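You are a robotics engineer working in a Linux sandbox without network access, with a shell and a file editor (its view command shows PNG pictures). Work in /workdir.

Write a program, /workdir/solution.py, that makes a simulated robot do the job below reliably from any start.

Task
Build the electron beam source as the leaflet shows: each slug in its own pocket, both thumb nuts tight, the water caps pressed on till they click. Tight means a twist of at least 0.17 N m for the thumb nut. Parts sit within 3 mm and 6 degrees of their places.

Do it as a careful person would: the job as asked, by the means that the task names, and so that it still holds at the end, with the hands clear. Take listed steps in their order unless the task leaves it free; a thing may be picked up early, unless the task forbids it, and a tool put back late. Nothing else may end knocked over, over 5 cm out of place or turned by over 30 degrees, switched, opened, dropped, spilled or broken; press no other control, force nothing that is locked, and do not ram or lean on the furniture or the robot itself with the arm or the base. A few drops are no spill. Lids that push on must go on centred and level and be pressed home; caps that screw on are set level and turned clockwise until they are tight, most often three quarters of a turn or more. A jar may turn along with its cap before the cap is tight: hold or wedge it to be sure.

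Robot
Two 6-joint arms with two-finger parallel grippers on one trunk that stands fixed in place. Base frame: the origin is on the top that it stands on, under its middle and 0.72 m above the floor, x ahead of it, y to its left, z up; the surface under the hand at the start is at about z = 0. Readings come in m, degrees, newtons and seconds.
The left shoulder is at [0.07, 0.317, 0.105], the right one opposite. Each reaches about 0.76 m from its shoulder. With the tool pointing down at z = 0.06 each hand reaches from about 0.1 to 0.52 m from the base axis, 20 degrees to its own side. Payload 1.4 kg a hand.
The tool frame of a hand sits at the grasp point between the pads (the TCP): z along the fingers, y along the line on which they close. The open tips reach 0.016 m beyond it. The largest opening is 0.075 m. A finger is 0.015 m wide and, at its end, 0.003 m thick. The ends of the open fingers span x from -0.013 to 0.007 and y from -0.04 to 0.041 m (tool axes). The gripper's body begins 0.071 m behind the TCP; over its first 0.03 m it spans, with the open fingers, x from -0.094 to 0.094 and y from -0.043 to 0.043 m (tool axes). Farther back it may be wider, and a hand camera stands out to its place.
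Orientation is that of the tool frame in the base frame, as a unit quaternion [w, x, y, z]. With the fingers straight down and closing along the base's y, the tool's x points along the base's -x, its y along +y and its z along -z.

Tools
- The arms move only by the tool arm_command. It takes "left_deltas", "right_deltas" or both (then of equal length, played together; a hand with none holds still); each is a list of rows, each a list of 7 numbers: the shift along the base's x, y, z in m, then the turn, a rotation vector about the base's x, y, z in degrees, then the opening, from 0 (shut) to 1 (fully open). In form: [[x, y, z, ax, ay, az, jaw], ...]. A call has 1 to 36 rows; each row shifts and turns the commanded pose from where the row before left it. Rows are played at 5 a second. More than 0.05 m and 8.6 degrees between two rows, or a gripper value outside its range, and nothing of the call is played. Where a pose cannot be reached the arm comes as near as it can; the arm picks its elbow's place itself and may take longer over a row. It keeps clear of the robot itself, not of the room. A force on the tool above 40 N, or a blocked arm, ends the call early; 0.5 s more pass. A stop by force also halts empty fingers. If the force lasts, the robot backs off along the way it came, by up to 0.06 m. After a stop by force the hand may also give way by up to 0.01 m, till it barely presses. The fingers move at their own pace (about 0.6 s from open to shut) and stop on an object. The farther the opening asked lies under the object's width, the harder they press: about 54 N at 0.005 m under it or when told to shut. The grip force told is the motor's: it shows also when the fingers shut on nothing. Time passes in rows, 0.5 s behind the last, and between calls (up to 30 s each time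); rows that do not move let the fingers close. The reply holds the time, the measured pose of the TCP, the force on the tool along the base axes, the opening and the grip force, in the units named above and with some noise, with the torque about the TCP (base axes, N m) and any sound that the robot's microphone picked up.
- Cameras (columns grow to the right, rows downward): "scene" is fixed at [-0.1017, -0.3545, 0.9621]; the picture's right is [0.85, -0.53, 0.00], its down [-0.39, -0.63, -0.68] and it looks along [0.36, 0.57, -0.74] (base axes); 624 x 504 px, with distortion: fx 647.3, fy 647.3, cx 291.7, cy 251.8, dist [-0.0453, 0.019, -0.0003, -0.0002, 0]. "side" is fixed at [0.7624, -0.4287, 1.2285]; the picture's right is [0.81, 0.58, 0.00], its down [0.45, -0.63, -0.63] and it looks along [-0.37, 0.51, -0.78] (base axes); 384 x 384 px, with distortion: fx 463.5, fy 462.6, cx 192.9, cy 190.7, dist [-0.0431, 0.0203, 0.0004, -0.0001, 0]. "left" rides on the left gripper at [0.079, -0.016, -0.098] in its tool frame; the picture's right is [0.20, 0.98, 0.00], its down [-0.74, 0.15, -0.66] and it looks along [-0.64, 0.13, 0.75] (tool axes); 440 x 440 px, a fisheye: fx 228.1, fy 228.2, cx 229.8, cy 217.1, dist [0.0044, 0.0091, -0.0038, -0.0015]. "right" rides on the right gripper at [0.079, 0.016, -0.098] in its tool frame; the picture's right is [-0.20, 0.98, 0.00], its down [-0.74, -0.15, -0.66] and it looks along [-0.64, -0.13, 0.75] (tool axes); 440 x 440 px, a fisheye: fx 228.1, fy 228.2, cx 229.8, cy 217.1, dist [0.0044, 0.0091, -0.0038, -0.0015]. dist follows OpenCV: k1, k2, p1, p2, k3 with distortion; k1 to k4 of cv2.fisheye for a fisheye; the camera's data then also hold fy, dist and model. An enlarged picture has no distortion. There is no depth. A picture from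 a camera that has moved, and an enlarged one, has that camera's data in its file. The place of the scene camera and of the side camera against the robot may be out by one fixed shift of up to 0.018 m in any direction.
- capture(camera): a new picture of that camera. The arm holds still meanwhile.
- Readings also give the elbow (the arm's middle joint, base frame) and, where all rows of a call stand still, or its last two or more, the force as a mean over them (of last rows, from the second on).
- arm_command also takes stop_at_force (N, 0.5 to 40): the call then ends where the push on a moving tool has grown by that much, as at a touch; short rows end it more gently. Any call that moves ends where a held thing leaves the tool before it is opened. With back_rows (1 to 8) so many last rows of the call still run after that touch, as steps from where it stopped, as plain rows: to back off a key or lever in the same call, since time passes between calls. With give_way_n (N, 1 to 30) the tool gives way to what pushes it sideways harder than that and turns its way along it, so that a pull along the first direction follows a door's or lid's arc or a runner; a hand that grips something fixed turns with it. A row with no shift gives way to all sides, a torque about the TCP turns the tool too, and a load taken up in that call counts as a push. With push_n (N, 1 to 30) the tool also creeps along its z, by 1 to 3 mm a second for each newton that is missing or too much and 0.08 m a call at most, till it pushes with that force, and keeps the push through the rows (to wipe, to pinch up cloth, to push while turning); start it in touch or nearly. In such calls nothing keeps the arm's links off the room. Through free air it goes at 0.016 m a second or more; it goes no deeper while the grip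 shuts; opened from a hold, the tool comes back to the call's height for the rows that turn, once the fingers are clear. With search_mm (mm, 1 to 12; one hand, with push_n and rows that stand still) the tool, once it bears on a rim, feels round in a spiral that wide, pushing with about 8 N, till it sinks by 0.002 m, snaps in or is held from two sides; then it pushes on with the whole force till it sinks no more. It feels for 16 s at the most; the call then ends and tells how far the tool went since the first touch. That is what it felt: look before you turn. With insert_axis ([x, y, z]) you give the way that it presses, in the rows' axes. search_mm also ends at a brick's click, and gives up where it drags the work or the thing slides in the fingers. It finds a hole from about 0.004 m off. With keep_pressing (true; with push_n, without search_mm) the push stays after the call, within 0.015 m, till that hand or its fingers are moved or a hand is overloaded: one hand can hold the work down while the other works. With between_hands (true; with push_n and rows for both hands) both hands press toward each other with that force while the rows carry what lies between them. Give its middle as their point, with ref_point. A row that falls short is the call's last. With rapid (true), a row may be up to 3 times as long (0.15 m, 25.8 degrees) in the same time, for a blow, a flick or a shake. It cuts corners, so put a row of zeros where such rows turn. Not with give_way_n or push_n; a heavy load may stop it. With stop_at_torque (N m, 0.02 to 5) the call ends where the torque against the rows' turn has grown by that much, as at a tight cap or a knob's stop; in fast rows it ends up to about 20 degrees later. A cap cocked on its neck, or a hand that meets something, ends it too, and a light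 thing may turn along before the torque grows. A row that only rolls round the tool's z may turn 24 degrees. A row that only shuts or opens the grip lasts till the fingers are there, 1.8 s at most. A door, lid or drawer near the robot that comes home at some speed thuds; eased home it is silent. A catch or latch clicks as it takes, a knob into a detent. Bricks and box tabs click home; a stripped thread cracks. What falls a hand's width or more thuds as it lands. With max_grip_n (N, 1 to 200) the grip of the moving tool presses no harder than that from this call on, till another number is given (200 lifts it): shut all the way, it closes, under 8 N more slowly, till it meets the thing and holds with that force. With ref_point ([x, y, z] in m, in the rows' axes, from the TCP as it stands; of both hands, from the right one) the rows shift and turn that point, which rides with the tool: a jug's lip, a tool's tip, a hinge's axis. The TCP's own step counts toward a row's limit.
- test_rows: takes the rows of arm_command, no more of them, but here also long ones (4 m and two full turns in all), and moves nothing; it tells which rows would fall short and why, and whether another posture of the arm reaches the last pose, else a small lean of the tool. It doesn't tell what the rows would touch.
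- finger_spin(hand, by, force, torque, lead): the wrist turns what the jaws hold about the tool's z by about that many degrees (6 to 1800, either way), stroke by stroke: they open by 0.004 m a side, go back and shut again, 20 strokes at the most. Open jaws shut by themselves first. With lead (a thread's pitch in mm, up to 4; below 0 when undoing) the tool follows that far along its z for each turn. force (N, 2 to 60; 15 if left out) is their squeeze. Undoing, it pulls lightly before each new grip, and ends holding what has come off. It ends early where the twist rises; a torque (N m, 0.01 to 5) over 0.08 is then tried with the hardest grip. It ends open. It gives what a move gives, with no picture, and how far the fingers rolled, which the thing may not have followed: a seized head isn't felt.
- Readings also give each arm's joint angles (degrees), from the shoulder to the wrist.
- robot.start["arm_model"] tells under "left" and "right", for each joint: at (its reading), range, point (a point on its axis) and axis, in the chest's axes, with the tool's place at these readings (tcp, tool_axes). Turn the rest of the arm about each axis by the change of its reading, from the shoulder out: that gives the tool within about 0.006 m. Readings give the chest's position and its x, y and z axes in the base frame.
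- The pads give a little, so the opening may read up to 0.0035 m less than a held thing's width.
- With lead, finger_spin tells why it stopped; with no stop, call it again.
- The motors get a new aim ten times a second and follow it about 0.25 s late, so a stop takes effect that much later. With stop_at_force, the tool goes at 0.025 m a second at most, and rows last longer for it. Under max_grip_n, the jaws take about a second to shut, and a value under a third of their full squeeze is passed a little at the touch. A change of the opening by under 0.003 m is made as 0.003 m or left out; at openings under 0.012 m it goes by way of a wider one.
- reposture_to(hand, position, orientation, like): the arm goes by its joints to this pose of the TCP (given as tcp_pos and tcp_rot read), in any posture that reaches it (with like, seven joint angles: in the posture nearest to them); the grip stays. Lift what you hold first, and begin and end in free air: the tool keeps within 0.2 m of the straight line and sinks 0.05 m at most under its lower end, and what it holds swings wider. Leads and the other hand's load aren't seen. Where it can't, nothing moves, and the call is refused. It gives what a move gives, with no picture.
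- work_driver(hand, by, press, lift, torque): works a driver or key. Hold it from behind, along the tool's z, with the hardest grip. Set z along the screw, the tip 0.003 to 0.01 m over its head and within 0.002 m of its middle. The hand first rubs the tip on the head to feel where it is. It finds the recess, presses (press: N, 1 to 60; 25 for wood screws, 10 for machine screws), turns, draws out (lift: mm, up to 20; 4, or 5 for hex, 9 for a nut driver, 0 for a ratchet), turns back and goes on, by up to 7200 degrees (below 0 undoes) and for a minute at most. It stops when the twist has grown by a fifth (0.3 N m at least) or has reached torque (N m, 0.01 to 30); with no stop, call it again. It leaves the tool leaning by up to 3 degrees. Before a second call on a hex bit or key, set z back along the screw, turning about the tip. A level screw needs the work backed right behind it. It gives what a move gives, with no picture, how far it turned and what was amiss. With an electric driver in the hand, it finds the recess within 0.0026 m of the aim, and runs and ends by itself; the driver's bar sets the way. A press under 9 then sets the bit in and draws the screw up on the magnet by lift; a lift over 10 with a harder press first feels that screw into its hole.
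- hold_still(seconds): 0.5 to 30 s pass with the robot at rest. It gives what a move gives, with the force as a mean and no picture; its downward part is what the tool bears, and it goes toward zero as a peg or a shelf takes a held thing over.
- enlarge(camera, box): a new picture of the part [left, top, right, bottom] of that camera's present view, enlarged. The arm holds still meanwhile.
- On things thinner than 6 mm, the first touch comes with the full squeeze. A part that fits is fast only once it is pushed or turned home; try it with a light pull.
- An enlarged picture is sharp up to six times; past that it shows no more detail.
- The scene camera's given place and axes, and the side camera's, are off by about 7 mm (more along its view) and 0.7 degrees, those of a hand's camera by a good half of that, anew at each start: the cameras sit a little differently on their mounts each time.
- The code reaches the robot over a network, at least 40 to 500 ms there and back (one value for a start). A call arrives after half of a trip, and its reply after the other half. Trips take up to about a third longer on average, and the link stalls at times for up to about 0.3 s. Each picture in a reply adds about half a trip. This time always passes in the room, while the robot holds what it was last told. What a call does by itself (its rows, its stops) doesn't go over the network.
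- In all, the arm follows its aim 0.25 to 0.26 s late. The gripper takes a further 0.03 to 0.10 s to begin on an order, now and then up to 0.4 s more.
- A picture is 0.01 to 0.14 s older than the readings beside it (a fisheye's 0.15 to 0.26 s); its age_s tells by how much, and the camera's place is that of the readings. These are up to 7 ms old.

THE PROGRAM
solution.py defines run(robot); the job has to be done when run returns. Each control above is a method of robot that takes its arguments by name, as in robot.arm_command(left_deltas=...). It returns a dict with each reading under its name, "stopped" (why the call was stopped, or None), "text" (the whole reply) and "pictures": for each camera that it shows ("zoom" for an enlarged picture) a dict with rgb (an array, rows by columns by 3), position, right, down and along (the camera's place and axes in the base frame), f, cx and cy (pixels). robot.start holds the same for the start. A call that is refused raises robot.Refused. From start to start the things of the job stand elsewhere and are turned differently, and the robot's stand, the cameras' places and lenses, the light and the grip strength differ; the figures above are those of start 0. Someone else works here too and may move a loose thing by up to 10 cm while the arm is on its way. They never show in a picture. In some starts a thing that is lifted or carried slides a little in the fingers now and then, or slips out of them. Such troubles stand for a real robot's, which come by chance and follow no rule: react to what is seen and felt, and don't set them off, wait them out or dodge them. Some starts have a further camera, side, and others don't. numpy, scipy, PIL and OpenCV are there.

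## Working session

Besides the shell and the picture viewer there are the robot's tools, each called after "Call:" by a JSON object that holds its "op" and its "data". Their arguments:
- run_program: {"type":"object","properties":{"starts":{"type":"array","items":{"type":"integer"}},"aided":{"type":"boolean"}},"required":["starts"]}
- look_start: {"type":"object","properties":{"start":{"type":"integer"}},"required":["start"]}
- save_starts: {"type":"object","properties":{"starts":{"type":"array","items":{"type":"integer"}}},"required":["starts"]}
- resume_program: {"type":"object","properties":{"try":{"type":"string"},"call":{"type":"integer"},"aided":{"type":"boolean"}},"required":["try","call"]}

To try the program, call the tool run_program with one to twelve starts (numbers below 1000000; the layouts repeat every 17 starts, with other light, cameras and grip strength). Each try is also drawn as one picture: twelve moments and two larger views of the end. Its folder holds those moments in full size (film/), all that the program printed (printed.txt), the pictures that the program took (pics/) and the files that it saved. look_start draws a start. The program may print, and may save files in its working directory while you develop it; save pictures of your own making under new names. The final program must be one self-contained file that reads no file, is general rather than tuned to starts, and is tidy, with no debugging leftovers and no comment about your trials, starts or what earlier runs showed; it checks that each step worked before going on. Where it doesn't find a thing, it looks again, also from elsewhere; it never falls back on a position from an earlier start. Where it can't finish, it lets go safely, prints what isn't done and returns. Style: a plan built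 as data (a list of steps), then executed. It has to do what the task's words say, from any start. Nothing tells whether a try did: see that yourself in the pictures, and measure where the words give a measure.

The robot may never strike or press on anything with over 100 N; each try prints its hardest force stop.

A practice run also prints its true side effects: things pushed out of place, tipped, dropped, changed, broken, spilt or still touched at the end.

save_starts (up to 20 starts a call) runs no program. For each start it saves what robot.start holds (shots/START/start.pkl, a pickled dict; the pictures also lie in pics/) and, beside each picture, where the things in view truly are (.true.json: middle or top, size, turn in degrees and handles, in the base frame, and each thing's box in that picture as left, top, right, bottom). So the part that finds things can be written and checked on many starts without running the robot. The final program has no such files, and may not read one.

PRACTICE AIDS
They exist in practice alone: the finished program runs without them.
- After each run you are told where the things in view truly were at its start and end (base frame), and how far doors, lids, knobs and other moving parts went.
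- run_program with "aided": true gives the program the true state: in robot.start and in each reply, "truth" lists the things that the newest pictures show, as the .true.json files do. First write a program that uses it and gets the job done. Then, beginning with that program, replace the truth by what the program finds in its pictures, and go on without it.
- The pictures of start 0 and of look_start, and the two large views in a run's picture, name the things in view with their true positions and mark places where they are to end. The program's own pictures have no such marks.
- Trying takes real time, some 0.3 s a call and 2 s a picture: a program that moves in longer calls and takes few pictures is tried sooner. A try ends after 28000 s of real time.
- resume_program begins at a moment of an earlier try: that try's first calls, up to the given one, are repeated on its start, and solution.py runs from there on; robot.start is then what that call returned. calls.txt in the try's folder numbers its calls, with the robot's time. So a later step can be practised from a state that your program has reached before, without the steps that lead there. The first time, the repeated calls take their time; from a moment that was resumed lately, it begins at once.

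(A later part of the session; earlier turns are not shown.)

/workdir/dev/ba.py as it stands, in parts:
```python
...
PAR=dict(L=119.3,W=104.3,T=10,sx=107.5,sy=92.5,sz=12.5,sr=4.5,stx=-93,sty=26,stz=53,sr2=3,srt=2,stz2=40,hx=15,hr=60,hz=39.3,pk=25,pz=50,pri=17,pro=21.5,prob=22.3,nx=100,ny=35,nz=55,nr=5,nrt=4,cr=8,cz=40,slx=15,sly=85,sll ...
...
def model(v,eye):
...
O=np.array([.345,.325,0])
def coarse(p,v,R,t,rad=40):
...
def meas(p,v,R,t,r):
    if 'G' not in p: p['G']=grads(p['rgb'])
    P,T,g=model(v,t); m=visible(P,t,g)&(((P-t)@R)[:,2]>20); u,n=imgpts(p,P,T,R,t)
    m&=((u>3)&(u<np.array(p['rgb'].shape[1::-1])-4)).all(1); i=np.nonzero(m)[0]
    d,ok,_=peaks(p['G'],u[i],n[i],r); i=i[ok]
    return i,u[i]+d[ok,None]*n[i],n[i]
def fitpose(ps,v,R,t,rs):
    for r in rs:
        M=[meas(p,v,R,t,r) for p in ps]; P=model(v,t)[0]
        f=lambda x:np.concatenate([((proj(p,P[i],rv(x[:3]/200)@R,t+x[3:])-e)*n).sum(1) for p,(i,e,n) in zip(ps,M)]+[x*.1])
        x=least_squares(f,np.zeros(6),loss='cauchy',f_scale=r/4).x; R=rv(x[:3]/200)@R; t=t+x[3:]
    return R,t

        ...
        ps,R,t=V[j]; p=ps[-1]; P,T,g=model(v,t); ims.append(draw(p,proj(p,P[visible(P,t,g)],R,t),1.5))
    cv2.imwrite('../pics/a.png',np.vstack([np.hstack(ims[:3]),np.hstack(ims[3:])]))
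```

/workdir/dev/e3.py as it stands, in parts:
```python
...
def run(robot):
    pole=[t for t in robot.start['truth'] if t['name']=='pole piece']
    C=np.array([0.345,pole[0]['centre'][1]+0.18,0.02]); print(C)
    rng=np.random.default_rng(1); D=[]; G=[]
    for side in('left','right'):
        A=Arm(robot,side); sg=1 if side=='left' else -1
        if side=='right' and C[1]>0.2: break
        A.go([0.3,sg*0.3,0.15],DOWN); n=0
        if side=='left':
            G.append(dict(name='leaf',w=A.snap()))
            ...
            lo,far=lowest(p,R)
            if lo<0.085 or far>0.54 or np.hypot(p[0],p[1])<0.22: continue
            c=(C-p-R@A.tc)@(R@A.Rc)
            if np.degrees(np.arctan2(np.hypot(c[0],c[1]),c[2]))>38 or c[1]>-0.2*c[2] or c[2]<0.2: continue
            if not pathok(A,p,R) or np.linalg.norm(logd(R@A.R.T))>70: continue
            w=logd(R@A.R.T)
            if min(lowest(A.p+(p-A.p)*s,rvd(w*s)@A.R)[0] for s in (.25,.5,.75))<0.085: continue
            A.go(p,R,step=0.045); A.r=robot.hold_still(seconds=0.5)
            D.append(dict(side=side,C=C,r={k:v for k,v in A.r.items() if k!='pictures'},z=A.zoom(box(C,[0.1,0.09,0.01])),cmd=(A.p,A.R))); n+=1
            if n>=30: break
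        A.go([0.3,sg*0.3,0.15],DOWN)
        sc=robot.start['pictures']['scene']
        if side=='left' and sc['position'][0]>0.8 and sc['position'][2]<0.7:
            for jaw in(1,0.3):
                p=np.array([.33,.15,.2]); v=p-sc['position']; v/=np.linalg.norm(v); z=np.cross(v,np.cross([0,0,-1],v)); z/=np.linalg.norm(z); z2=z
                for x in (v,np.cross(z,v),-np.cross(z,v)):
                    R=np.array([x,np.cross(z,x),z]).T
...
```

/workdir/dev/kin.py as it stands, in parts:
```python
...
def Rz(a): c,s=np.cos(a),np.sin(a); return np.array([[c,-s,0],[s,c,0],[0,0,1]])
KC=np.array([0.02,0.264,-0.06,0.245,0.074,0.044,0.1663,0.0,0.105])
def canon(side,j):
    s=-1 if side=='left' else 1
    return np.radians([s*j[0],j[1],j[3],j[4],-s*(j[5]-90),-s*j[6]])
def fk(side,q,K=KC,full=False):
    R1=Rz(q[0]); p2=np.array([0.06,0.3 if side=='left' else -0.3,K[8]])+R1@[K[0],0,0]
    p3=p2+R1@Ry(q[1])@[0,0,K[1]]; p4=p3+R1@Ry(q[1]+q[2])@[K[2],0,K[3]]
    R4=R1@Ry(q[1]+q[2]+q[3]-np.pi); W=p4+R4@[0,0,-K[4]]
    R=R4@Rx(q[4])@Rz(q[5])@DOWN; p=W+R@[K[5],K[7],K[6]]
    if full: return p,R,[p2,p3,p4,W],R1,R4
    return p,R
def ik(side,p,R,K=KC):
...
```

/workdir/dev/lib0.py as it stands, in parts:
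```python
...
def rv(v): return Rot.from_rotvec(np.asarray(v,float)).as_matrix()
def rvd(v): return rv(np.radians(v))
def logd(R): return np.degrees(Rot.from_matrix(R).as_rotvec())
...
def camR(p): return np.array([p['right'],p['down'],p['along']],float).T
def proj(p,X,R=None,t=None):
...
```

View /workdir/pics/a.png

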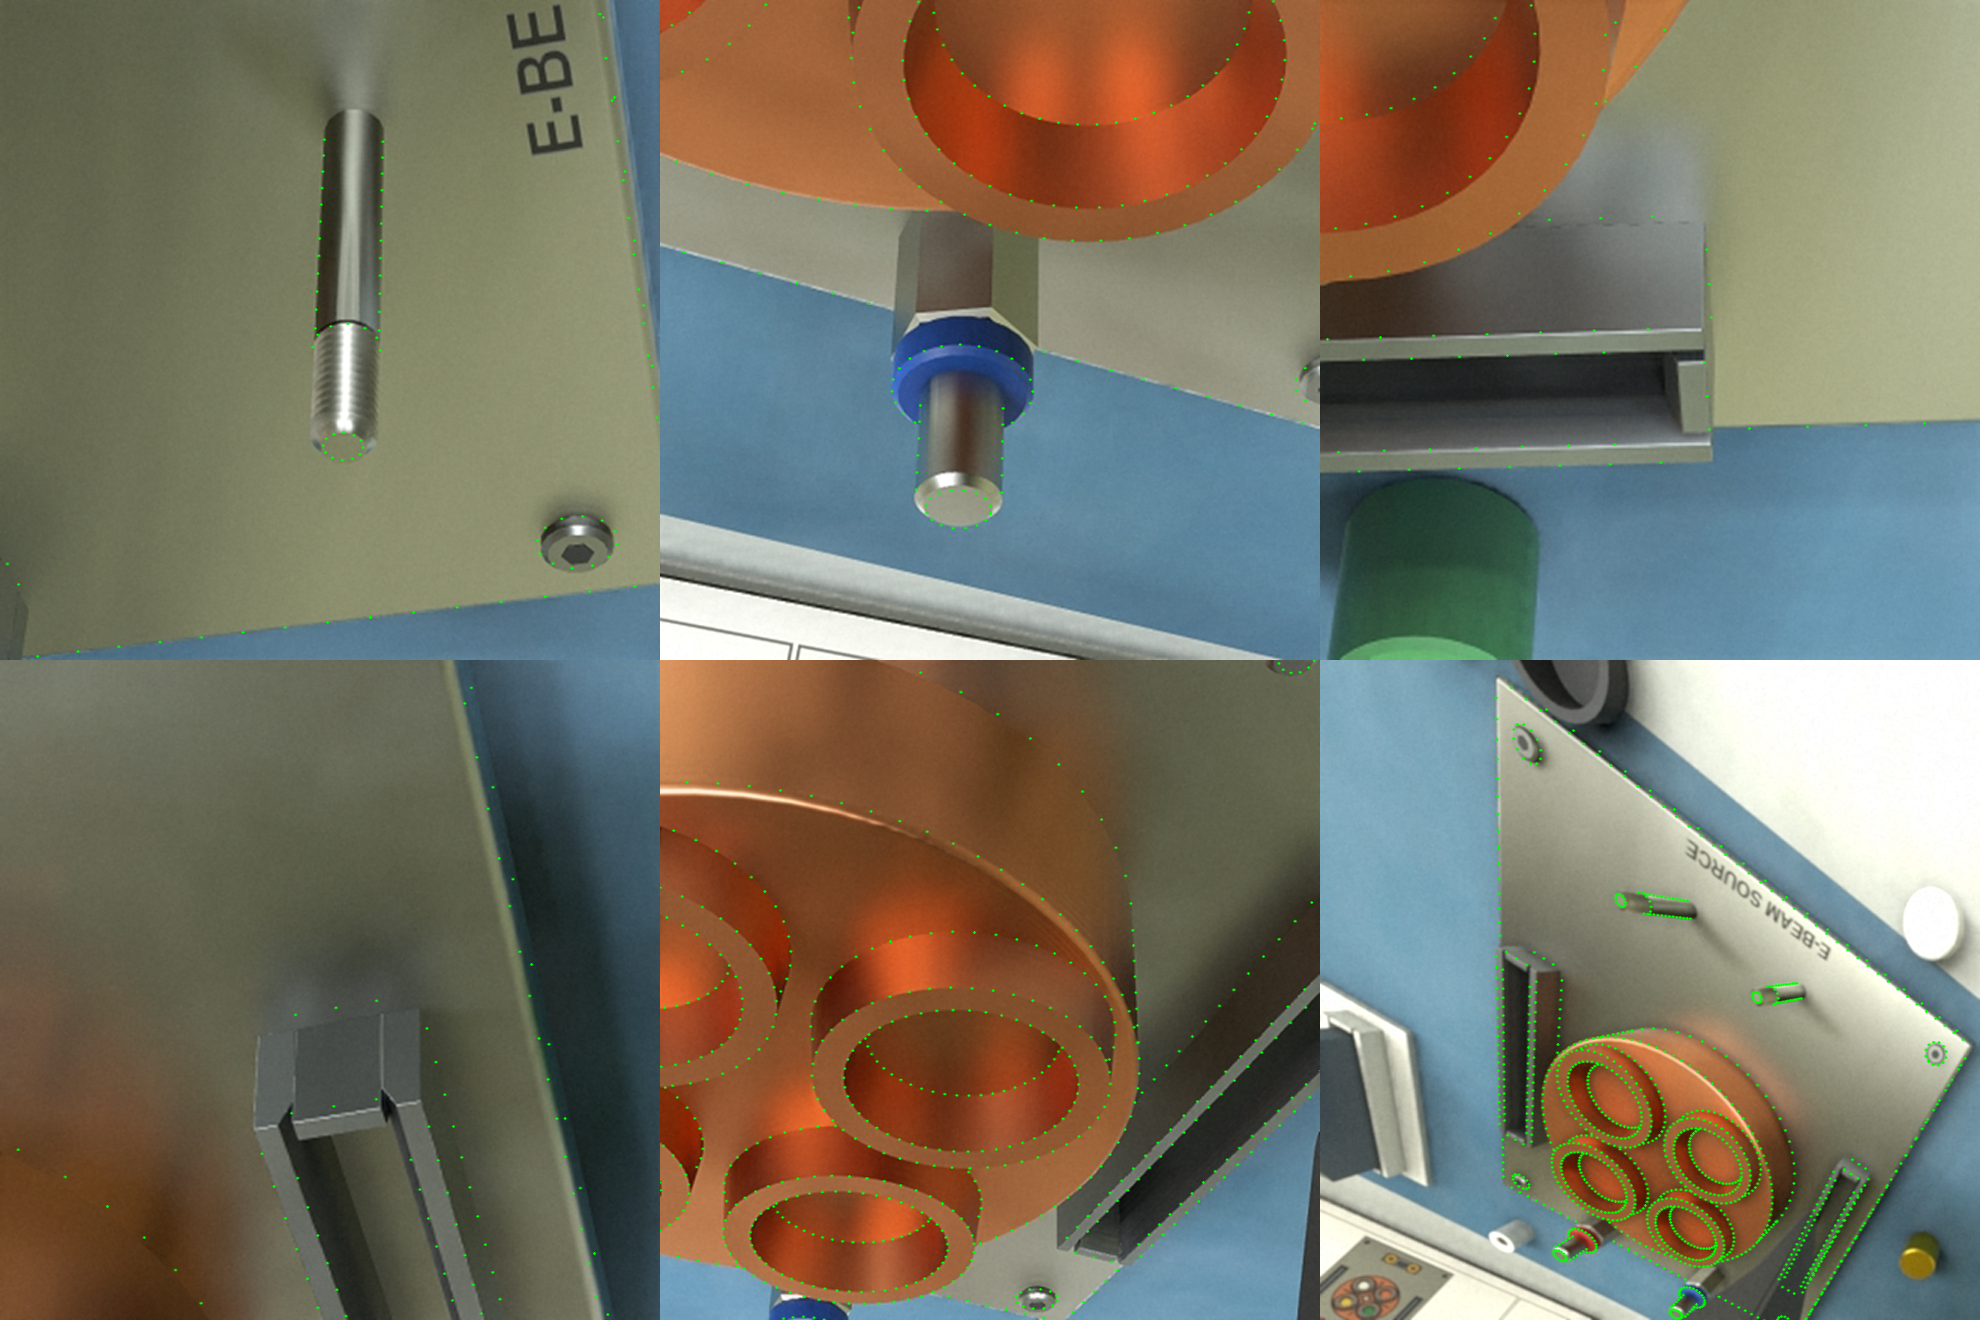

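```bash
cd /workdir/dev; cat > cal1.py <<'EOF'
from ba import *
exec(open('kin.py').read())
v=np.array(list(PAR.values()),float)
CAM={'left':(np.array([.0781,-.0152,-.0975]),np.array([[0.2027,0.9792,0],[-0.7376,0.1527,-0.6577],[-0.644,0.1333,0.7533]]).T),'right':(np.array([.0789,.0158,-.0985]),np.array([[-0.2027,0.9792,0],[-0.7376,-0.1527,-0.6577],[-0.644,-0.1333,0.7533]]).T)}
out={}
for s,y in ((1,.025),(4,.225),(2,-.075)):
    for d in pickle.load(open(f'../runs/007_start{s}/d.pkl','rb'))[0]:
        p=d['z']; O=np.array([.345,y,0]); R,t=camR(p),(p['position']-O)*1000
        R=coarse(p,v,R,t,70); R,t=fitpose([p],v,R,t,[12,12,8,8,5,5,3,3,2])
        i,e,n=meas(p,v,R,t,3); P=model(v,t)[0]
        f=lambda x:((proj(p,P[i],rv(x[:3])@R,t+x[3:]*1000)-e)*n).sum(1)
        r0=f(np.zeros(6)); J=np.array([(f(1e-6*k)-r0)/1e-6 for k in np.eye(6)]).T; w=1/(1+(r0/.5)**2)
        side=d['side']; q=canon(side,d['r'][side+'_joint angles'])
        Rt=camR(p)@CAM[side][1].T; q2=ik(side,np.array(d['r'][side+'_tcp_pos']),Rot.from_matrix(Rt).as_matrix())
        out.setdefault((s,side),[]).append(dict(q=q2,qj=q,R=R,t=t/1000+O,H=J.T@(J*w[:,None]),good=(np.abs(r0)<.6).mean(),R0=camR(p),t0=p['position'],cmd=d['cmd'],r=d['r']))
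pickle.dump(out,open('cal.pkl','wb'))
for k,L in out.items():
    print(k,np.round([l['good'] for l in L],1).min(),np.degrees(np.abs([l['q']-l['qj'] for l in L]).max(0)).round(2))
for l in out[(1,'left')]: print(np.degrees(l['q']).round(0),((l['t']-l['t0'])*1000).round(1),logd(l['R']@l['R0'].T).round(1),round(l['good'],2))
EOF
time python3 cal1.py
```

```text
(1, 'left') 0.5 [0.14 0.15 0.23 0.22 0.18 0.15]
(1, 'right') 0.4 [0.2  0.13 0.15 0.13 0.3  0.21]
(4, 'left') 0.6 [0.19 0.17 0.17 0.13 0.16 0.21]
(2, 'left') 0.6 [0.18 0.17 0.32 0.2  0.25 0.21]
(2, 'right') 0.5 [0.21 0.11 0.08 0.13 0.16 0.17]
[-17. -29. 108.  72. -29. -16.] [ 4.7  2.8 -6.3] [ 1.1  2.8 -0.3] 0.69
[  9.   7.  80.  85. -32. -37.] [ 3.6 -0.4 -2.1] [-0.6  2.8 -0.6] 0.64
[-42. -13. 112.  39.   7.  61.] [  5.6   8.  -13.5] [ 2.8  2.  -0.8] 0.67
[-25.  -6. 104.  75.  -7.  48.] [ 4.5  6.2 -4.6] [ 1.2  2.5 -0.6] 0.76
[ -1. -22. 106.  82. -18. -20.] [ 4.4  1.5 -3. ] [-0.1  3.2 -0.4] 0.64
[-12. -13.  96.  72. -10. -49.] [ 4.4  2.5 -4. ] [ 1.1  3.3 -0.5] 0.69
[-26.  -1.  78.  86.  -3. -41.] [ 6.5  3.9 -1.6] [ 1.8  3.2 -0.7] 0.75
[-46.   4.  95.  69.  -8. -29.] [ 9.8  5.7 -1.8] [ 3.   2.3 -0.8] 0.68
[-56. -45. 130.  54.  18. -43.] [10.   4.4 -4.2] [ 3.7  2.  -0.3] 0.65
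[-35.  11.  71.  80.  13. -14.] [7.4 6.7 0.3] [ 2.2  3.1 -0.7] 0.64
[-48.  -8.  97.  58.  -6.  14.] [ 9.1  8.8 -6.8] [ 2.9  2.  -0.6] 0.71
[-60. -27. 110.  58.   4. -41.] [10.5  6.2 -5. ] [ 3.9  1.6 -0.5] 0.75
[-40. -17. 111.  58.  -6. -24.] [ 7.6  5.6 -4. ] [ 2.8  2.5 -0.7] 0.69
[ -8. -45. 134.  59. -11. -17.] [ 6.1  1.  -5. ] [ 0.7  3.4 -0.6] 0.54
[-50. -20. 120.  45.  10.  -0.] [ 8.6  9.2 -5.9] [ 3.1  2.  -0.5] 0.58
[-10.  -9.  92.  84. -20. -10.] [ 3.8  2.8 -2.8] [ 0.5  2.9 -0.7] 0.75
[-36.   3.  75.  76. -11.  -7.] [ 6.8  6.3 -3.2] [ 2.4  2.6 -0.8] 0.71
[-44.  -8.  89.  81. -13. -60.] [ 7.9  4.5 -4.5] [ 3.   2.2 -0.5] 0.72
[-57.  32.  62.  84.   8. -28.] [14.3  6.4 -0.3] [ 3.1  2.2 -0.6] 0.62
[-63. -30. 113.  55.   6. -26.] [10.9  7.3 -6. ] [ 3.9  1.3 -0.6] 0.7
[-73.   1.  84.  73.  15. -56.] [12.6  2.6 -3.5] [ 4.5  0.9 -0.4] 0.79
[-40.   9.  74.  71.   4. -77.] [ 9.3 -0.6 -3.6] [ 3.7  2.7 -0.5] 0.58
[-52.  31.  49.  86.   4. -10.] [11.9  7.7 -1.5] [ 3.   2.1 -0.6] 0.67
[-66. -28. 102.  78.  12. -17.] [10.9  6.9 -4.2] [ 3.7  1.4 -0.6] 0.7
[-32.  18.  68.  83.   8. -29.] [9.1 4.7 0.8] [ 2.2  3.3 -0.6] 0.67
[-28. -25. 123.  56.  -4.   3.] [ 5.9  5.9 -5. ] [ 1.7  2.8 -0.7] 0.57
[-28. -19. 113.  57. -13.  32.] [ 6.3  7.  -7.3] [ 1.7  2.5 -0.5] 0.78
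[-25.  -0.  75.  82. -14. -15.] [ 5.   5.2 -2.8] [ 1.6  2.8 -0.8] 0.73
[-51.   6. 100.  50.  -0. -42.] [10.4  6.3 -3.3] [ 3.2  2.1 -0.7] 0.65
[  -8.  -43.  129.   60.  -33. -103.] [  4.3  -2.3 -10.8] [ 1.4  2.8 -0.3] 0.69
real	0m31.862s
user	0m30.136s
sys	0m1.916s
```

```bash
cd /workdir/dev; cat > cal2.py <<'EOF'
from lib0 import *
exec(open('kin.py').read())
exec([l for l in open('cal1.py') if l.startswith('CAM')][0])
from scipy.optimize import least_squares
np.set_printoptions(linewidth=200,suppress=True,precision=2)
out=pickle.load(open('cal.pkl','rb'))
def grav(side,q):
    p,R,(p2,p3,p4,W),R1,R4=fk(side,q,full=True)
    ms=[(1.3,(p2+p3)/2*1+(p3-p2)*.05,1),(1.0,(p3+p4)/2,2),(.45,(p4+W)/2,3),(.4,W,4),(.7,W+R@[0.005,0,.075],5)]
    ax=[(p2,R1[:,1]),(p3,R1[:,1]),(p4,R1[:,1]),(W,R4[:,0]),(W,-R[:,2])]
    return np.r_[0,[sum(np.cross(c-o,[0,0,-9.81*m])@a for m,c,k in ms if k>=j+1) for j,(o,a) in enumerate(ax)]]
def campose(side,l,x,mode):
    q=l['q']; dq=np.radians(x[:6]).copy()
    if mode>=1: dq+=np.radians(x[12:18])*l['g']
    if mode>=2: dq+=np.radians(x[18:24])*np.tanh(l['g']/0.1)
    if mode>=3: dq+=np.radians(x[24:30])*l['dir']
    p,R=fk(side,q+dq); tc,Rc=CAM[side]
    return R@rvd(x[6:9])@Rc,p+R@(tc+x[9:12]*1e-3)
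for k,L in out.items():
    side=k[1]; prev=L[0]['q']
    for l in L: l['g']=grav(side,l['q']); l['dir']=np.clip(np.degrees(l['q']-prev),-1,1); prev=l['q']
    for mode in (0,1,2,3):
        def err(x):
            E=[]
            for l in L:
                R,t=campose(side,l,x,mode); E.append(np.r_[logd(l['R']@R.T),(l['t']-t)*1000])
            return np.array(E)
        f=lambda x:np.r_[(err(x)/[.1,.1,.1,.4,.4,.4]).ravel(),x*np.r_[[.3]*6,[2]*3,[.3]*3,[.3]*18]]
        x=least_squares(f,np.zeros(30),loss='cauchy',f_scale=2).x
        print(k,mode,'med',np.median(np.abs(err(x)),0)*1.48,'dq',x[:6],'cam',x[6:12]); 
        if mode==1 or mode==3: print('     ',x[12:12+6*mode])
print(np.array([l['g'] for l in L[:5]]))
EOF
time python3 cal2.py
```

```text
(1, 'left') 0 med [ 0.14  0.1   0.1  13.7   0.68  0.81] dq [ 0.53 -0.12  1.01  2.51  0.23 -1.22] cam [ 0.48  0.08 -0.   -3.16  0.89  4.38]
(1, 'left') 1 med [ 0.18  0.08  0.09 13.37  0.73  0.71] dq [ 0.57 -0.11 -0.29  2.53  0.27 -1.25] cam [ 0.55  0.1   0.   -3.16  0.82  4.9 ]
      [-0.    0.01  0.21  0.14 -0.16 -1.95]
(1, 'left') 2 med [ 0.16  0.09  0.11 13.14  0.74  0.64] dq [ 0.59 -0.12 -0.12  2.58  0.28 -1.26] cam [ 0.56  0.12  0.01 -3.24  0.72  4.58]
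(1, 'left') 3 med [ 0.12  0.09  0.1  12.5   0.66  0.59] dq [ 0.61 -0.13  0.14  2.61  0.23 -1.28] cam [ 0.52  0.12 -0.   -3.3   1.    4.56]
      [-0.    0.    0.11  0.32 -1.57 -0.03  0.    0.09  0.14 -0.29  0.24 -0.46 -0.05  0.06  0.13  0.05 -0.03 -0.06]
(1, 'right') 0 med [0.11 0.16 0.19 1.43 1.82 2.  ] dq [-0.67  1.02 -0.06  1.65 -0.32  0.54] cam [-0.11 -0.22 -0.09  2.29  1.94 -2.3 ]
(1, 'right') 1 med [0.17 0.13 0.18 1.28 1.84 1.68] dq [-0.69  1.02 -1.8   1.81 -0.3   0.55] cam [-0.11 -0.2  -0.09  2.11  2.05 -2.06]
      [-0.   -0.    0.32 -0.25  0.38 -2.7 ]
(1, 'right') 2 med [0.17 0.1  0.17 1.26 1.9  1.56] dq [-0.68  0.57 -0.48 -0.39 -0.26  0.54] cam [-0.07 -0.19 -0.09  2.17  1.96 -2.24]
(1, 'right') 3 med [0.17 0.1  0.14 1.33 1.59 1.64] dq [-0.66  0.6  -0.54  0.14 -0.29  0.52] cam [-0.09 -0.2  -0.09  2.44  2.   -2.79]
      [ 0.   -0.    0.21 -0.08 -0.18 -0.11 -0.    0.44 -0.54  1.45  0.14 -0.63 -0.07 -0.02  0.04  0.02 -0.01 -0.04]
(4, 'left') 0 med [0.21 0.16 0.15 1.3  0.65 0.49] dq [-0.06 -0.21  0.74 -0.35 -0.41 -1.88] cam [ 0.25 -0.42  0.19 -5.99 -3.28  2.62]
(4, 'left') 1 med [0.25 0.14 0.12 0.94 0.5  0.5 ] dq [-0.05 -0.38  0.17 -0.45 -0.41 -1.9 ] cam [ 0.26 -0.4   0.19 -6.02 -3.36  2.52]
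      [-0.    0.05  0.11  0.14 -0.37  2.4 ]
(4, 'left') 2 med [0.15 0.1  0.13 1.03 0.56 0.63] dq [-0.04 -0.41  0.16 -0.42 -0.42 -1.91] cam [ 0.23 -0.41  0.19 -6.01 -3.38  2.49]
(4, 'left') 3 med [0.16 0.11 0.15 0.92 0.5  0.57] dq [-0.03 -0.4   0.36 -0.49 -0.46 -1.92] cam [ 0.19 -0.39  0.19 -6.   -3.39  2.47]
      [ 0.    0.04 -0.    0.09 -2.12  0.03  0.    0.11  0.36  0.07  0.36  0.34  0.02  0.06  0.08  0.03 -0.01 -0.06]
(2, 'left') 0 med [0.22 0.17 0.14 1.36 0.89 0.92] dq [-0.15 -0.27  1.25 -1.02  0.09 -1.02] cam [-0.28 -0.74  0.12  1.95 -2.56  2.66]
(2, 'left') 1 med [0.2  0.12 0.13 1.25 1.28 0.79] dq [-0.17 -0.62  0.11 -0.94  0.13 -1.  ] cam [-0.24 -0.73  0.12  2.26 -2.62  3.87]
      [ 0.    0.04  0.18  0.25 -0.11 -0.04]
(2, 'left') 2 med [0.18 0.1  0.16 1.19 1.32 0.58] dq [-0.18 -0.28  0.02 -2.63  0.15 -0.98] cam [-0.24 -0.74  0.12  2.16 -2.49  3.63]
(2, 'left') 3 med [0.15 0.14 0.13 1.4  1.54 0.5 ] dq [-0.18 -0.34  0.24 -1.71  0.16 -0.98] cam [-0.22 -0.72  0.12  1.9  -2.41  4.  ]
      [ 0.    0.05  0.12  0.09 -1.49 -0.06 -0.   -0.35  0.24  0.85  0.21 -0.24  0.04 -0.13 -0.08  0.   -0.03 -0.03]
(2, 'right') 0 med [0.15 0.15 0.16 1.5  0.89 0.8 ] dq [-0.61 -0.19  0.68  0.96  0.9  -1.12] cam [-0.16 -0.04  0.2   7.74 -3.9   1.89]
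(2, 'right') 1 med [0.19 0.08 0.18 0.82 0.97 0.87] dq [-0.73 -0.36 -0.49  0.96  0.91 -1.04] cam [-0.23  0.    0.19  7.21 -3.63  2.61]
      [-0.    0.02  0.2   0.19 -0.22 -2.19]
(2, 'right') 2 med [0.2  0.09 0.16 0.83 0.89 0.96] dq [-0.73 -0.44 -0.1   0.95  0.88 -1.05] cam [-0.26  0.    0.19  7.24 -3.57  2.4 ]
(2, 'right') 3 med [0.17 0.12 0.15 0.87 1.03 0.87] dq [-0.76 -0.45  0.31  0.93  0.9  -1.04] cam [-0.23 -0.01  0.18  7.46 -3.44  1.98]
      [ 0.    0.03  0.01  0.39  0.12 -0.07 -0.    0.11  0.31 -0.23 -0.03 -0.51 -0.09 -0.04  0.04 -0.04 -0.02 -0.07]
[[ 0.    2.82  5.84  0.77  0.01  0.  ]
 [ 0.    2.11  5.15  0.68 -0.12  0.  ]
 [ 0.    8.34  5.11  0.13 -0.11  0.  ]
 [ 0.   -0.07  5.85  0.9  -0.1  -0.  ]
 [ 0.   -0.91  4.97  0.62 -0.01  0.  ]]
real	0m35.902s
user	0m36.034s
sys	0m0.064s
```

```bash
cd /workdir/dev; python3 - <<'EOF'
s=open('cal2.py').read()
s=s[:s.index('def campose')]+'''
def campose(side,l,x,mode):
    q=l['q']; dq=np.radians(x[:6]).copy(); K=KC.copy()
    if 'g' in mode: dq+=np.radians(x[12:18])*l['g']
    if 'k' in mode: K[:7]+=x[18:25]*1e-3
    if 'b' in mode: dq+=np.radians(x[28:34])*np.tanh(l['g']/0.05)
    if 's' in mode: dq+=np.radians(x[34:40])*(q-np.radians([0,0,90,70,0,0]))
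    p,R=fk(side,q+dq,K); tc,Rc=CAM[side]
    if 'o' in mode: p=p+x[25:28]*1e-3
    return R@rvd(x[6:9])@Rc,p+R@(tc+x[9:12]*1e-3)
for k,L in out.items():
    side=k[1]; prev=L[0]['q']
    for l in L:
        l['g']=grav(side,l['q']); S=np.diag([np.pi/180]*3+[1e-3]*3); C=np.linalg.inv(S@l['H']@S)*1.0+np.diag([.05]*3+[.25]*3)**2; l['W']=np.linalg.cholesky(np.linalg.inv(C)).T
    for mode in ('','o','og','ok','os','ogb'):
        def err(x):
            E=[]
            for l in L:
                R,t=campose(side,l,x,mode); E.append(np.r_[logd(l['R']@R.T),(l['t']-t)*1000])
            return np.array(E)
        f=lambda x:np.r_[np.concatenate([l['W']@e for l,e in zip(L,err(x))]),x*np.r_[[.3]*6,[2]*3,[.3]*3,[1]*6,[.3]*7,[.1]*3,[2]*6,[1]*6]]
        x=least_squares(f,np.zeros(40),max_nfev=3).x
        s=least_squares(f,x,loss='soft_l1',f_scale=2,max_nfev=6); x=s.x
        ex=np.concatenate([x[a:b] for c,a,b in(('o',25,28),('g',13,17),('k',18,25),('b',29,33),('s',34,40)) if c in mode]+[[]])
        print(k,mode,round(s.cost),np.median(np.abs(err(x)),0)*1.48,'dq',x[:6],'cam',x[6:12],ex)
'''
open('cal2.py','w').write(s)
EOF
time python3 cal2.py
```

```text
(1, 'left')  1150 [0.21 0.17 0.18 2.53 3.42 3.6 ] dq [ 1.24  1.14 -0.57  2.62  0.08 -1.89] cam [ 0.65  0.35 -0.08 -2.4   3.03  6.77] []
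(1, 'left') o 274 [0.14 0.12 0.11 0.65 0.48 0.7 ] dq [ 0.61 -0.24  0.68  2.99  0.05 -1.3 ] cam [ 0.38  0.14 -0.03 -1.44  1.34  0.49] [11.63 -3.22 -4.7 ]
(1, 'left') og 256 [0.17 0.11 0.12 0.65 0.45 0.57] dq [ 0.59 -0.27  0.43  2.9   0.06 -1.28] cam [ 0.41  0.14 -0.03 -1.26  1.4   1.8 ] [11.43 -2.94 -3.83  0.01  0.02  0.32  0.48]
(1, 'left') ok 261 [0.15 0.11 0.11 0.54 0.57 0.73] dq [ 0.61 -0.29  0.61  3.1   0.06 -1.3 ] cam [ 0.38  0.13 -0.03 -0.66  1.35  0.31] [11.28 -3.07 -6.42  0.64 -1.4  -0.7   0.73 -2.22 -0.66  0.31]
(1, 'left') os 266 [0.18 0.08 0.12 0.72 0.55 0.8 ] dq [ 0.72 -0.31  0.63  3.06  0.06 -1.33] cam [ 0.41  0.16 -0.03 -1.44  1.37  0.26] [11.69 -3.59 -5.42  0.11 -0.18 -0.24 -0.27 -0.02 -0.01]
(1, 'left') ogb 243 [0.19 0.13 0.12 0.72 0.45 0.52] dq [ 0.57 -0.37  0.2   3.06  0.09 -1.26] cam [ 0.45  0.15 -0.03 -1.16  1.33  1.89] [11.86 -2.99 -4.2   0.01  0.05  0.38 -0.33  0.08  0.   -0.07  0.13]
(1, 'right')  561 [0.22 0.16 0.16 1.43 1.9  1.83] dq [-0.7   0.81 -0.04  1.76 -0.44  0.53] cam [-0.24 -0.12 -0.1   2.01  2.27 -1.26] []
(1, 'right') o 272 [0.16 0.2  0.17 0.7  0.69 1.1 ] dq [ 0.03  0.35 -0.14  2.43 -0.43 -0.11] cam [-0.06 -0.21 -0.12  2.16  3.12 -4.7 ] [ 7.37 -0.29 -5.34]
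(1, 'right') og 256 [0.18 0.17 0.18 0.62 0.56 0.92] dq [ 0.05 -0.08 -0.21  2.42 -0.47 -0.13] cam [-0.11 -0.17 -0.12  1.99  3.01 -4.5 ] [ 7.93  0.36 -4.94  0.03  0.06 -0.06  0.43]
(1, 'right') ok 267 [0.17 0.19 0.17 0.7  0.65 1.  ] dq [ 0.04  0.4  -0.05  2.27 -0.44 -0.13] cam [-0.06 -0.2  -0.13  1.01  3.13 -2.86] [ 8.22  0.56 -5.07 -0.92 -0.38 -0.35 -0.66  0.65  1.01 -2.86]
(1, 'right') os 249 [0.17 0.15 0.18 0.54 0.59 0.99] dq [-0.    0.02  0.07  2.5  -0.46 -0.13] cam [-0.1  -0.17 -0.12  2.01  3.04 -4.16] [ 8.13  0.61 -5.2   0.06  0.21 -0.11 -0.27 -0.23 -0.  ]
(1, 'right') ogb 232 [0.16 0.17 0.17 0.7  0.57 1.04] dq [ 0.02 -0.36  0.84  2.13 -0.43 -0.11] cam [-0.06 -0.18 -0.12  2.02  3.13 -4.34] [ 7.91  0.4  -4.1   0.02 -0.1   0.13 -0.12  0.31  0.02  0.04  0.1 ]
(4, 'left')  302 [0.2  0.16 0.14 1.03 0.69 0.53] dq [-0.06 -0.06  0.58 -0.3  -0.44 -1.89] cam [ 0.22 -0.45  0.2  -5.67 -3.06  2.63] []
(4, 'left') o 246 [0.24 0.17 0.16 0.49 0.41 0.49] dq [ 0.13 -0.04 -0.08  0.33 -0.48 -2.06] cam [ 0.26 -0.43  0.19 -5.71 -2.64  1.65] [ 0.53 -1.37 -3.69]
(4, 'left') og 233 [0.21 0.13 0.15 0.39 0.4  0.56] dq [ 0.14 -0.11 -0.63  0.38 -0.48 -2.07] cam [ 0.26 -0.41  0.19 -5.7  -2.71  1.21] [ 0.72 -1.43 -4.13  0.02  0.1  -0.1  -0.26]
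(4, 'left') ok 239 [0.24 0.16 0.16 0.36 0.44 0.56] dq [ 0.13 -0.17  0.1   0.29 -0.48 -2.07] cam [ 0.26 -0.43  0.18 -2.87 -2.68  1.01] [ 0.29 -1.3  -3.86 -0.72  0.37 -0.41  1.53 -0.13 -2.87  1.01]
(4, 'left') os 206 [0.22 0.12 0.09 0.46 0.38 0.48] dq [ 0.16 -0.1   0.14  0.13 -0.45 -2.09] cam [ 0.3  -0.34  0.19 -5.78 -2.62  1.21] [ 0.87 -1.52 -3.34  0.17  0.31  0.11  0.02  0.23 -0.1 ]
(4, 'left') ogb 214 [0.23 0.14 0.14 0.41 0.47 0.59] dq [ 0.19 -0.2  -0.11  0.26 -0.49 -2.35] cam [ 0.25 -0.48 -0.03 -5.43 -3.27  1.57] [ 0.91 -1.68 -2.84  0.01  0.04  0.01 -0.72  0.14  0.01 -0.07  0.11]
(2, 'left')  435 [0.25 0.29 0.16 1.66 0.64 1.14] dq [ 0.01 -0.1   1.13 -1.01 -0.32 -1.16] cam [-0.46 -0.65  0.14  2.08 -2.72  2.08] []
(2, 'left') o 306 [0.15 0.16 0.13 0.74 0.55 0.9 ] dq [ 0.54  0.06  0.51 -0.59 -0.39 -1.61] cam [-0.34 -0.66  0.11  2.48 -1.93  0.75] [-3.58 -3.12 -3.01]
(2, 'left') og 287 [0.12 0.12 0.13 0.55 0.75 0.97] dq [ 0.5  -0.15 -0.3  -0.6  -0.34 -1.58] cam [-0.29 -0.65  0.1   2.4  -1.77  1.39] [-3.44 -3.04 -2.93  0.02  0.14  0.15  0.03]
(2, 'left') ok 294 [0.14 0.14 0.13 0.68 0.7  1.05] dq [ 0.53  0.11  0.38 -0.53 -0.36 -1.61] cam [-0.31 -0.65  0.11  1.24 -1.81  0.92] [-4.14 -2.57 -4.83  0.41 -0.31 -0.03  1.02 -3.06  1.24  0.92]
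(2, 'left') os 294 [0.14 0.13 0.12 0.64 0.71 0.97] dq [ 0.58 -0.08  0.37 -0.38 -0.33 -1.58] cam [-0.29 -0.65  0.1   2.42 -1.78  0.93] [-3.08 -3.5  -4.04  0.1   0.06 -0.09 -0.3   0.06  0.02]
(2, 'left') ogb 284 [0.13 0.12 0.12 0.54 0.74 1.  ] dq [ 0.51 -0.14 -0.28 -0.76 -0.34 -1.57] cam [-0.28 -0.63  0.1   2.38 -1.74  1.57] [-3.57 -2.92 -2.78  0.02  0.14  0.18 -0.25 -0.   -0.01  0.14  0.06]
(2, 'right')  618 [0.16 0.2  0.21 1.08 1.62 1.14] dq [-0.82 -0.18  0.64  0.93  0.92 -0.99] cam [-0.21  0.    0.17  7.25 -3.04  1.71] []
(2, 'right') o 333 [0.15 0.15 0.16 0.73 0.59 0.76] dq [-0.28 -0.2   0.06  1.64  1.02 -1.5 ] cam [ 0.03 -0.    0.12  6.48 -1.22 -1.85] [ 5.39 -1.98 -5.53]
(2, 'right') og 326 [0.16 0.17 0.16 0.75 0.58 0.92] dq [-0.29 -0.26 -0.84  1.89  1.02 -1.5 ] cam [ 0.03  0.02  0.12  6.34 -1.25 -2.03] [ 5.59 -1.8  -6.42  0.01  0.14 -0.17  0.09]
(2, 'right') ok 325 [0.15 0.16 0.16 0.72 0.71 0.75] dq [-0.26 -0.25  0.07  1.7   1.01 -1.52] cam [ 0.02 -0.01  0.12  3.25 -1.31 -1.41] [ 5.79 -1.7  -5.3  -1.28 -0.65 -0.58  0.85  1.37  3.25 -1.41]
(2, 'right') os 322 [0.16 0.15 0.15 0.71 0.55 0.76] dq [-0.37 -0.3   0.15  1.66  1.03 -1.45] cam [ 0.02  0.03  0.12  6.53 -1.19 -1.85] [ 5.72 -1.55 -5.55  0.09  0.1  -0.08 -0.11 -0.04 -0.08]
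(2, 'right') ogb 302 [0.16 0.17 0.18 0.71 0.61 0.7 ] dq [-0.27 -0.44 -0.32  1.73  0.99 -1.52] cam [-0.01  0.02  0.13  6.42 -1.31 -2.06] [ 5.62 -1.7  -5.79 -0.    0.08 -0.08  0.07  0.2  -0.01 -0.04  0.02]
real	0m33.318s
user	0m51.225s
sys	0m0.032s
```

```bash
cd /workdir/dev; python3 - <<'EOF'
s=open('cal2.py').read()
s=s.replace("    if 'o' in mode: p=p+x[25:28]*1e-3","    if 'o' in mode: p=p+x[25:28]*1e-3\n    if 'f' in mode: p=p+(fk(side,q)[0]-p)*x[18]\n    if 'r' in mode: p=p+Rz(q[0])@x[25:28]*1e-3\n    global LAST; LAST=p")
s=s.replace("('','o','og','ok','os','ogb')","('o','f','r','of')").replace("(('o',25,28),","(('o',25,28),('r',25,28),('f',18,19),")
s+='''
        if mode=='o':
            st=pickle.load(open(f'../shots/{k[0]}/start.pkl','rb')); q=canon(side,st['arm_model'][side]['at']); campose(side,dict(q=q),x,mode); print('    start err',(LAST-fk(side,q)[0])*1000)
'''
open('cal3.py','w').write(s)
EOF
python3 cal3.py
cat > room.py <<'EOF'
from ba import *
v=np.array(list(PAR.values()),float)
ims=[]
for i in (0,2,7,14,9,15):
    st=pickle.load(open(f'../shots/{i}/start.pkl','rb')); T=json.load(open(f'../shots/{i}/pics/000_scene.true.json'))['things']
    pole=[t for t in T if t['name']=='pole piece'][0]['centre']; O=np.array([pole[0]-.11,pole[1]+.18,0])
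    p=st['pictures']['scene']; R,t=camR(p),(p['position']-O)*1000
    R=coarse(p,v,R,t,25); R,t=fitpose([p],v,R,t,[4,3,2])
    x,y=np.meshgrid(np.arange(700,-600,-2.),np.arange(700,-900,-2.),indexing='ij'); u=proj(p,np.stack([x,y,0*x],-1),R,t).astype(np.float32)
    im=cv2.remap(p['rgb'][...,::-1].copy(),u[...,0],u[...,1],cv2.INTER_LINEAR)
    for k in range(-900,701,100):
        im[:,(700-k)//2%800][::4]=(0,0,255) if k else (0,255,255)
        if k>-600: im[(700-k)//2][::4]=(0,0,255) if k else (0,255,255)
    cv2.putText(im,f'{i} {O[:2].round(3)}',(10,30),0,.8,(255,255,255),2); ims.append(im)
cv2.imwrite('../pics/a.png',cv2.resize(np.vstack([np.hstack(ims[:3]),np.hstack(ims[3:])]),None,fx=.82,fy=.82,interpolation=cv2.INTER_AREA))
EOF
python3 room.py
```

```text
(1, 'left') o 274 [0.14 0.12 0.11 0.65 0.48 0.7 ] dq [ 0.61 -0.24  0.68  2.99  0.05 -1.3 ] cam [ 0.38  0.14 -0.03 -1.44  1.34  0.49] [11.63 -3.22 -4.7 ]
    start err [-3.58  1.46 -3.23]
(1, 'left') f 1084 [0.28 0.26 0.19 2.16 3.35 2.79] dq [ 1.75  0.82  0.66  1.97 -0.02 -2.97] cam [ 0.66  0.18 -0.66 -1.32  2.32  5.21] [0.34]
(1, 'left') r 818 [0.17 0.17 0.17 1.33 3.51 0.95] dq [ 1.46 -0.29  0.67  3.15 -0.15 -2.04] cam [ 0.37  0.11 -0.02 -0.97  1.41  6.4 ] [9.83 0.35 0.4 ]
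(1, 'left') of 565 [0.16 0.13 0.13 1.19 1.78 1.2 ] dq [ 0.97  0.36  1.04  1.96  0.04 -1.88] cam [ 0.5   0.17 -0.31 -1.28  1.32  1.93] [ 6.33 -2.03  0.31  0.03]
(1, 'right') o 272 [0.16 0.2  0.17 0.7  0.69 1.1 ] dq [ 0.03  0.35 -0.14  2.43 -0.43 -0.11] cam [-0.06 -0.21 -0.12  2.16  3.12 -4.7 ] [ 7.37 -0.29 -5.34]
    start err [-2.08 -1.32 -4.72]
(1, 'right') f 555 [0.22 0.16 0.16 1.42 1.59 2.  ] dq [-0.78  0.69  0.19  1.69 -0.42  0.61] cam [-0.25 -0.17 -0.1   2.25  2.16 -1.13] [0.11]
(1, 'right') r 451 [0.12 0.14 0.22 0.86 2.   1.25] dq [-0.37  0.37 -0.03  2.28 -0.42  0.23] cam [-0.14 -0.22 -0.13  2.42  3.05 -1.34] [ 3.33 -2.89 -1.77]
(1, 'right') of 272 [0.16 0.2  0.17 0.7  0.65 1.13] dq [ 0.03  0.37 -0.16  2.42 -0.43 -0.11] cam [-0.06 -0.2  -0.12  2.12  3.12 -4.78] [ 7.24 -0.16 -5.13 -0.03]
(4, 'left') o 246 [0.24 0.17 0.16 0.49 0.41 0.49] dq [ 0.13 -0.04 -0.08  0.33 -0.48 -2.06] cam [ 0.26 -0.43  0.19 -5.71 -2.64  1.65] [ 0.53 -1.37 -3.69]
    start err [-0.53 -0.39 -2.92]
(4, 'left') f 302 [0.19 0.16 0.14 1.02 0.69 0.53] dq [-0.06 -0.06  0.6  -0.31 -0.44 -1.88] cam [ 0.22 -0.45  0.2  -5.67 -3.04  2.63] [0.02]
(4, 'left') r 269 [0.21 0.15 0.14 0.63 0.63 0.48] dq [-0.03 -0.07 -0.11  0.4  -0.44 -1.92] cam [ 0.24 -0.44  0.19 -5.79 -2.83  2.19] [ 0.75 -0.35 -3.5 ]
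(4, 'left') of 245 [0.24 0.17 0.16 0.45 0.46 0.58] dq [ 0.12 -0.12 -0.02  0.35 -0.5  -1.89] cam [ 0.24 -0.43  0.35 -5.68 -2.14  1.62] [ 0.72 -1.82 -4.82  0.26]
(2, 'left') o 306 [0.15 0.16 0.13 0.74 0.55 0.9 ] dq [ 0.54  0.06  0.51 -0.59 -0.39 -1.61] cam [-0.34 -0.66  0.11  2.48 -1.93  0.75] [-3.58 -3.12 -3.01]
    start err [-2.99  0.15 -5.63]
(2, 'left') f 439 [0.17 0.31 0.15 1.65 0.65 0.98] dq [ 0.07 -0.07  0.69 -0.6  -0.33 -0.29] cam [-0.42 -0.61  1.06  1.59 -0.54  0.74] [-1.14]
(2, 'left') r 339 [0.16 0.19 0.13 0.88 0.65 0.95] dq [ 0.39  0.11  0.27 -0.41 -0.35 -1.51] cam [-0.33 -0.66  0.1   2.43 -1.74  1.1 ] [-0.62 -3.67 -3.57]
(2, 'left') of 361 [0.17 0.24 0.12 1.39 0.71 1.1 ] dq [ 0.17 -0.04  0.46 -0.46 -0.33 -0.43] cam [-0.39 -0.59  0.98  1.78 -0.47  0.81] [-0.91 -0.47 -0.85 -1.16]
(2, 'right') o 333 [0.15 0.15 0.16 0.73 0.59 0.76] dq [-0.28 -0.2   0.06  1.64  1.02 -1.5 ] cam [ 0.03 -0.    0.12  6.48 -1.22 -1.85] [ 5.39 -1.98 -5.53]
    start err [-1.78  0.46 -3.28]
(2, 'right') f 613 [0.17 0.2  0.21 1.1  1.67 1.06] dq [-0.89 -0.43  1.    0.85  0.94 -0.92] cam [-0.2  -0.02  0.17  7.42 -2.79  1.73] [0.18]
(2, 'right') r 547 [0.13 0.15 0.19 0.99 1.72 0.74] dq [-0.63 -0.35 -0.1   1.92  1.01 -1.19] cam [-0.03 -0.01  0.14  6.85 -1.98  0.1 ] [ 2.83 -2.21 -5.11]
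(2, 'right') of 330 [0.15 0.15 0.16 0.74 0.52 0.97] dq [-0.28 -0.05 -0.02  1.56  1.01 -1.64] cam [ 0.    0.01 -0.02  6.47 -1.87 -1.98] [ 4.9  -1.68 -4.53 -0.17]
```

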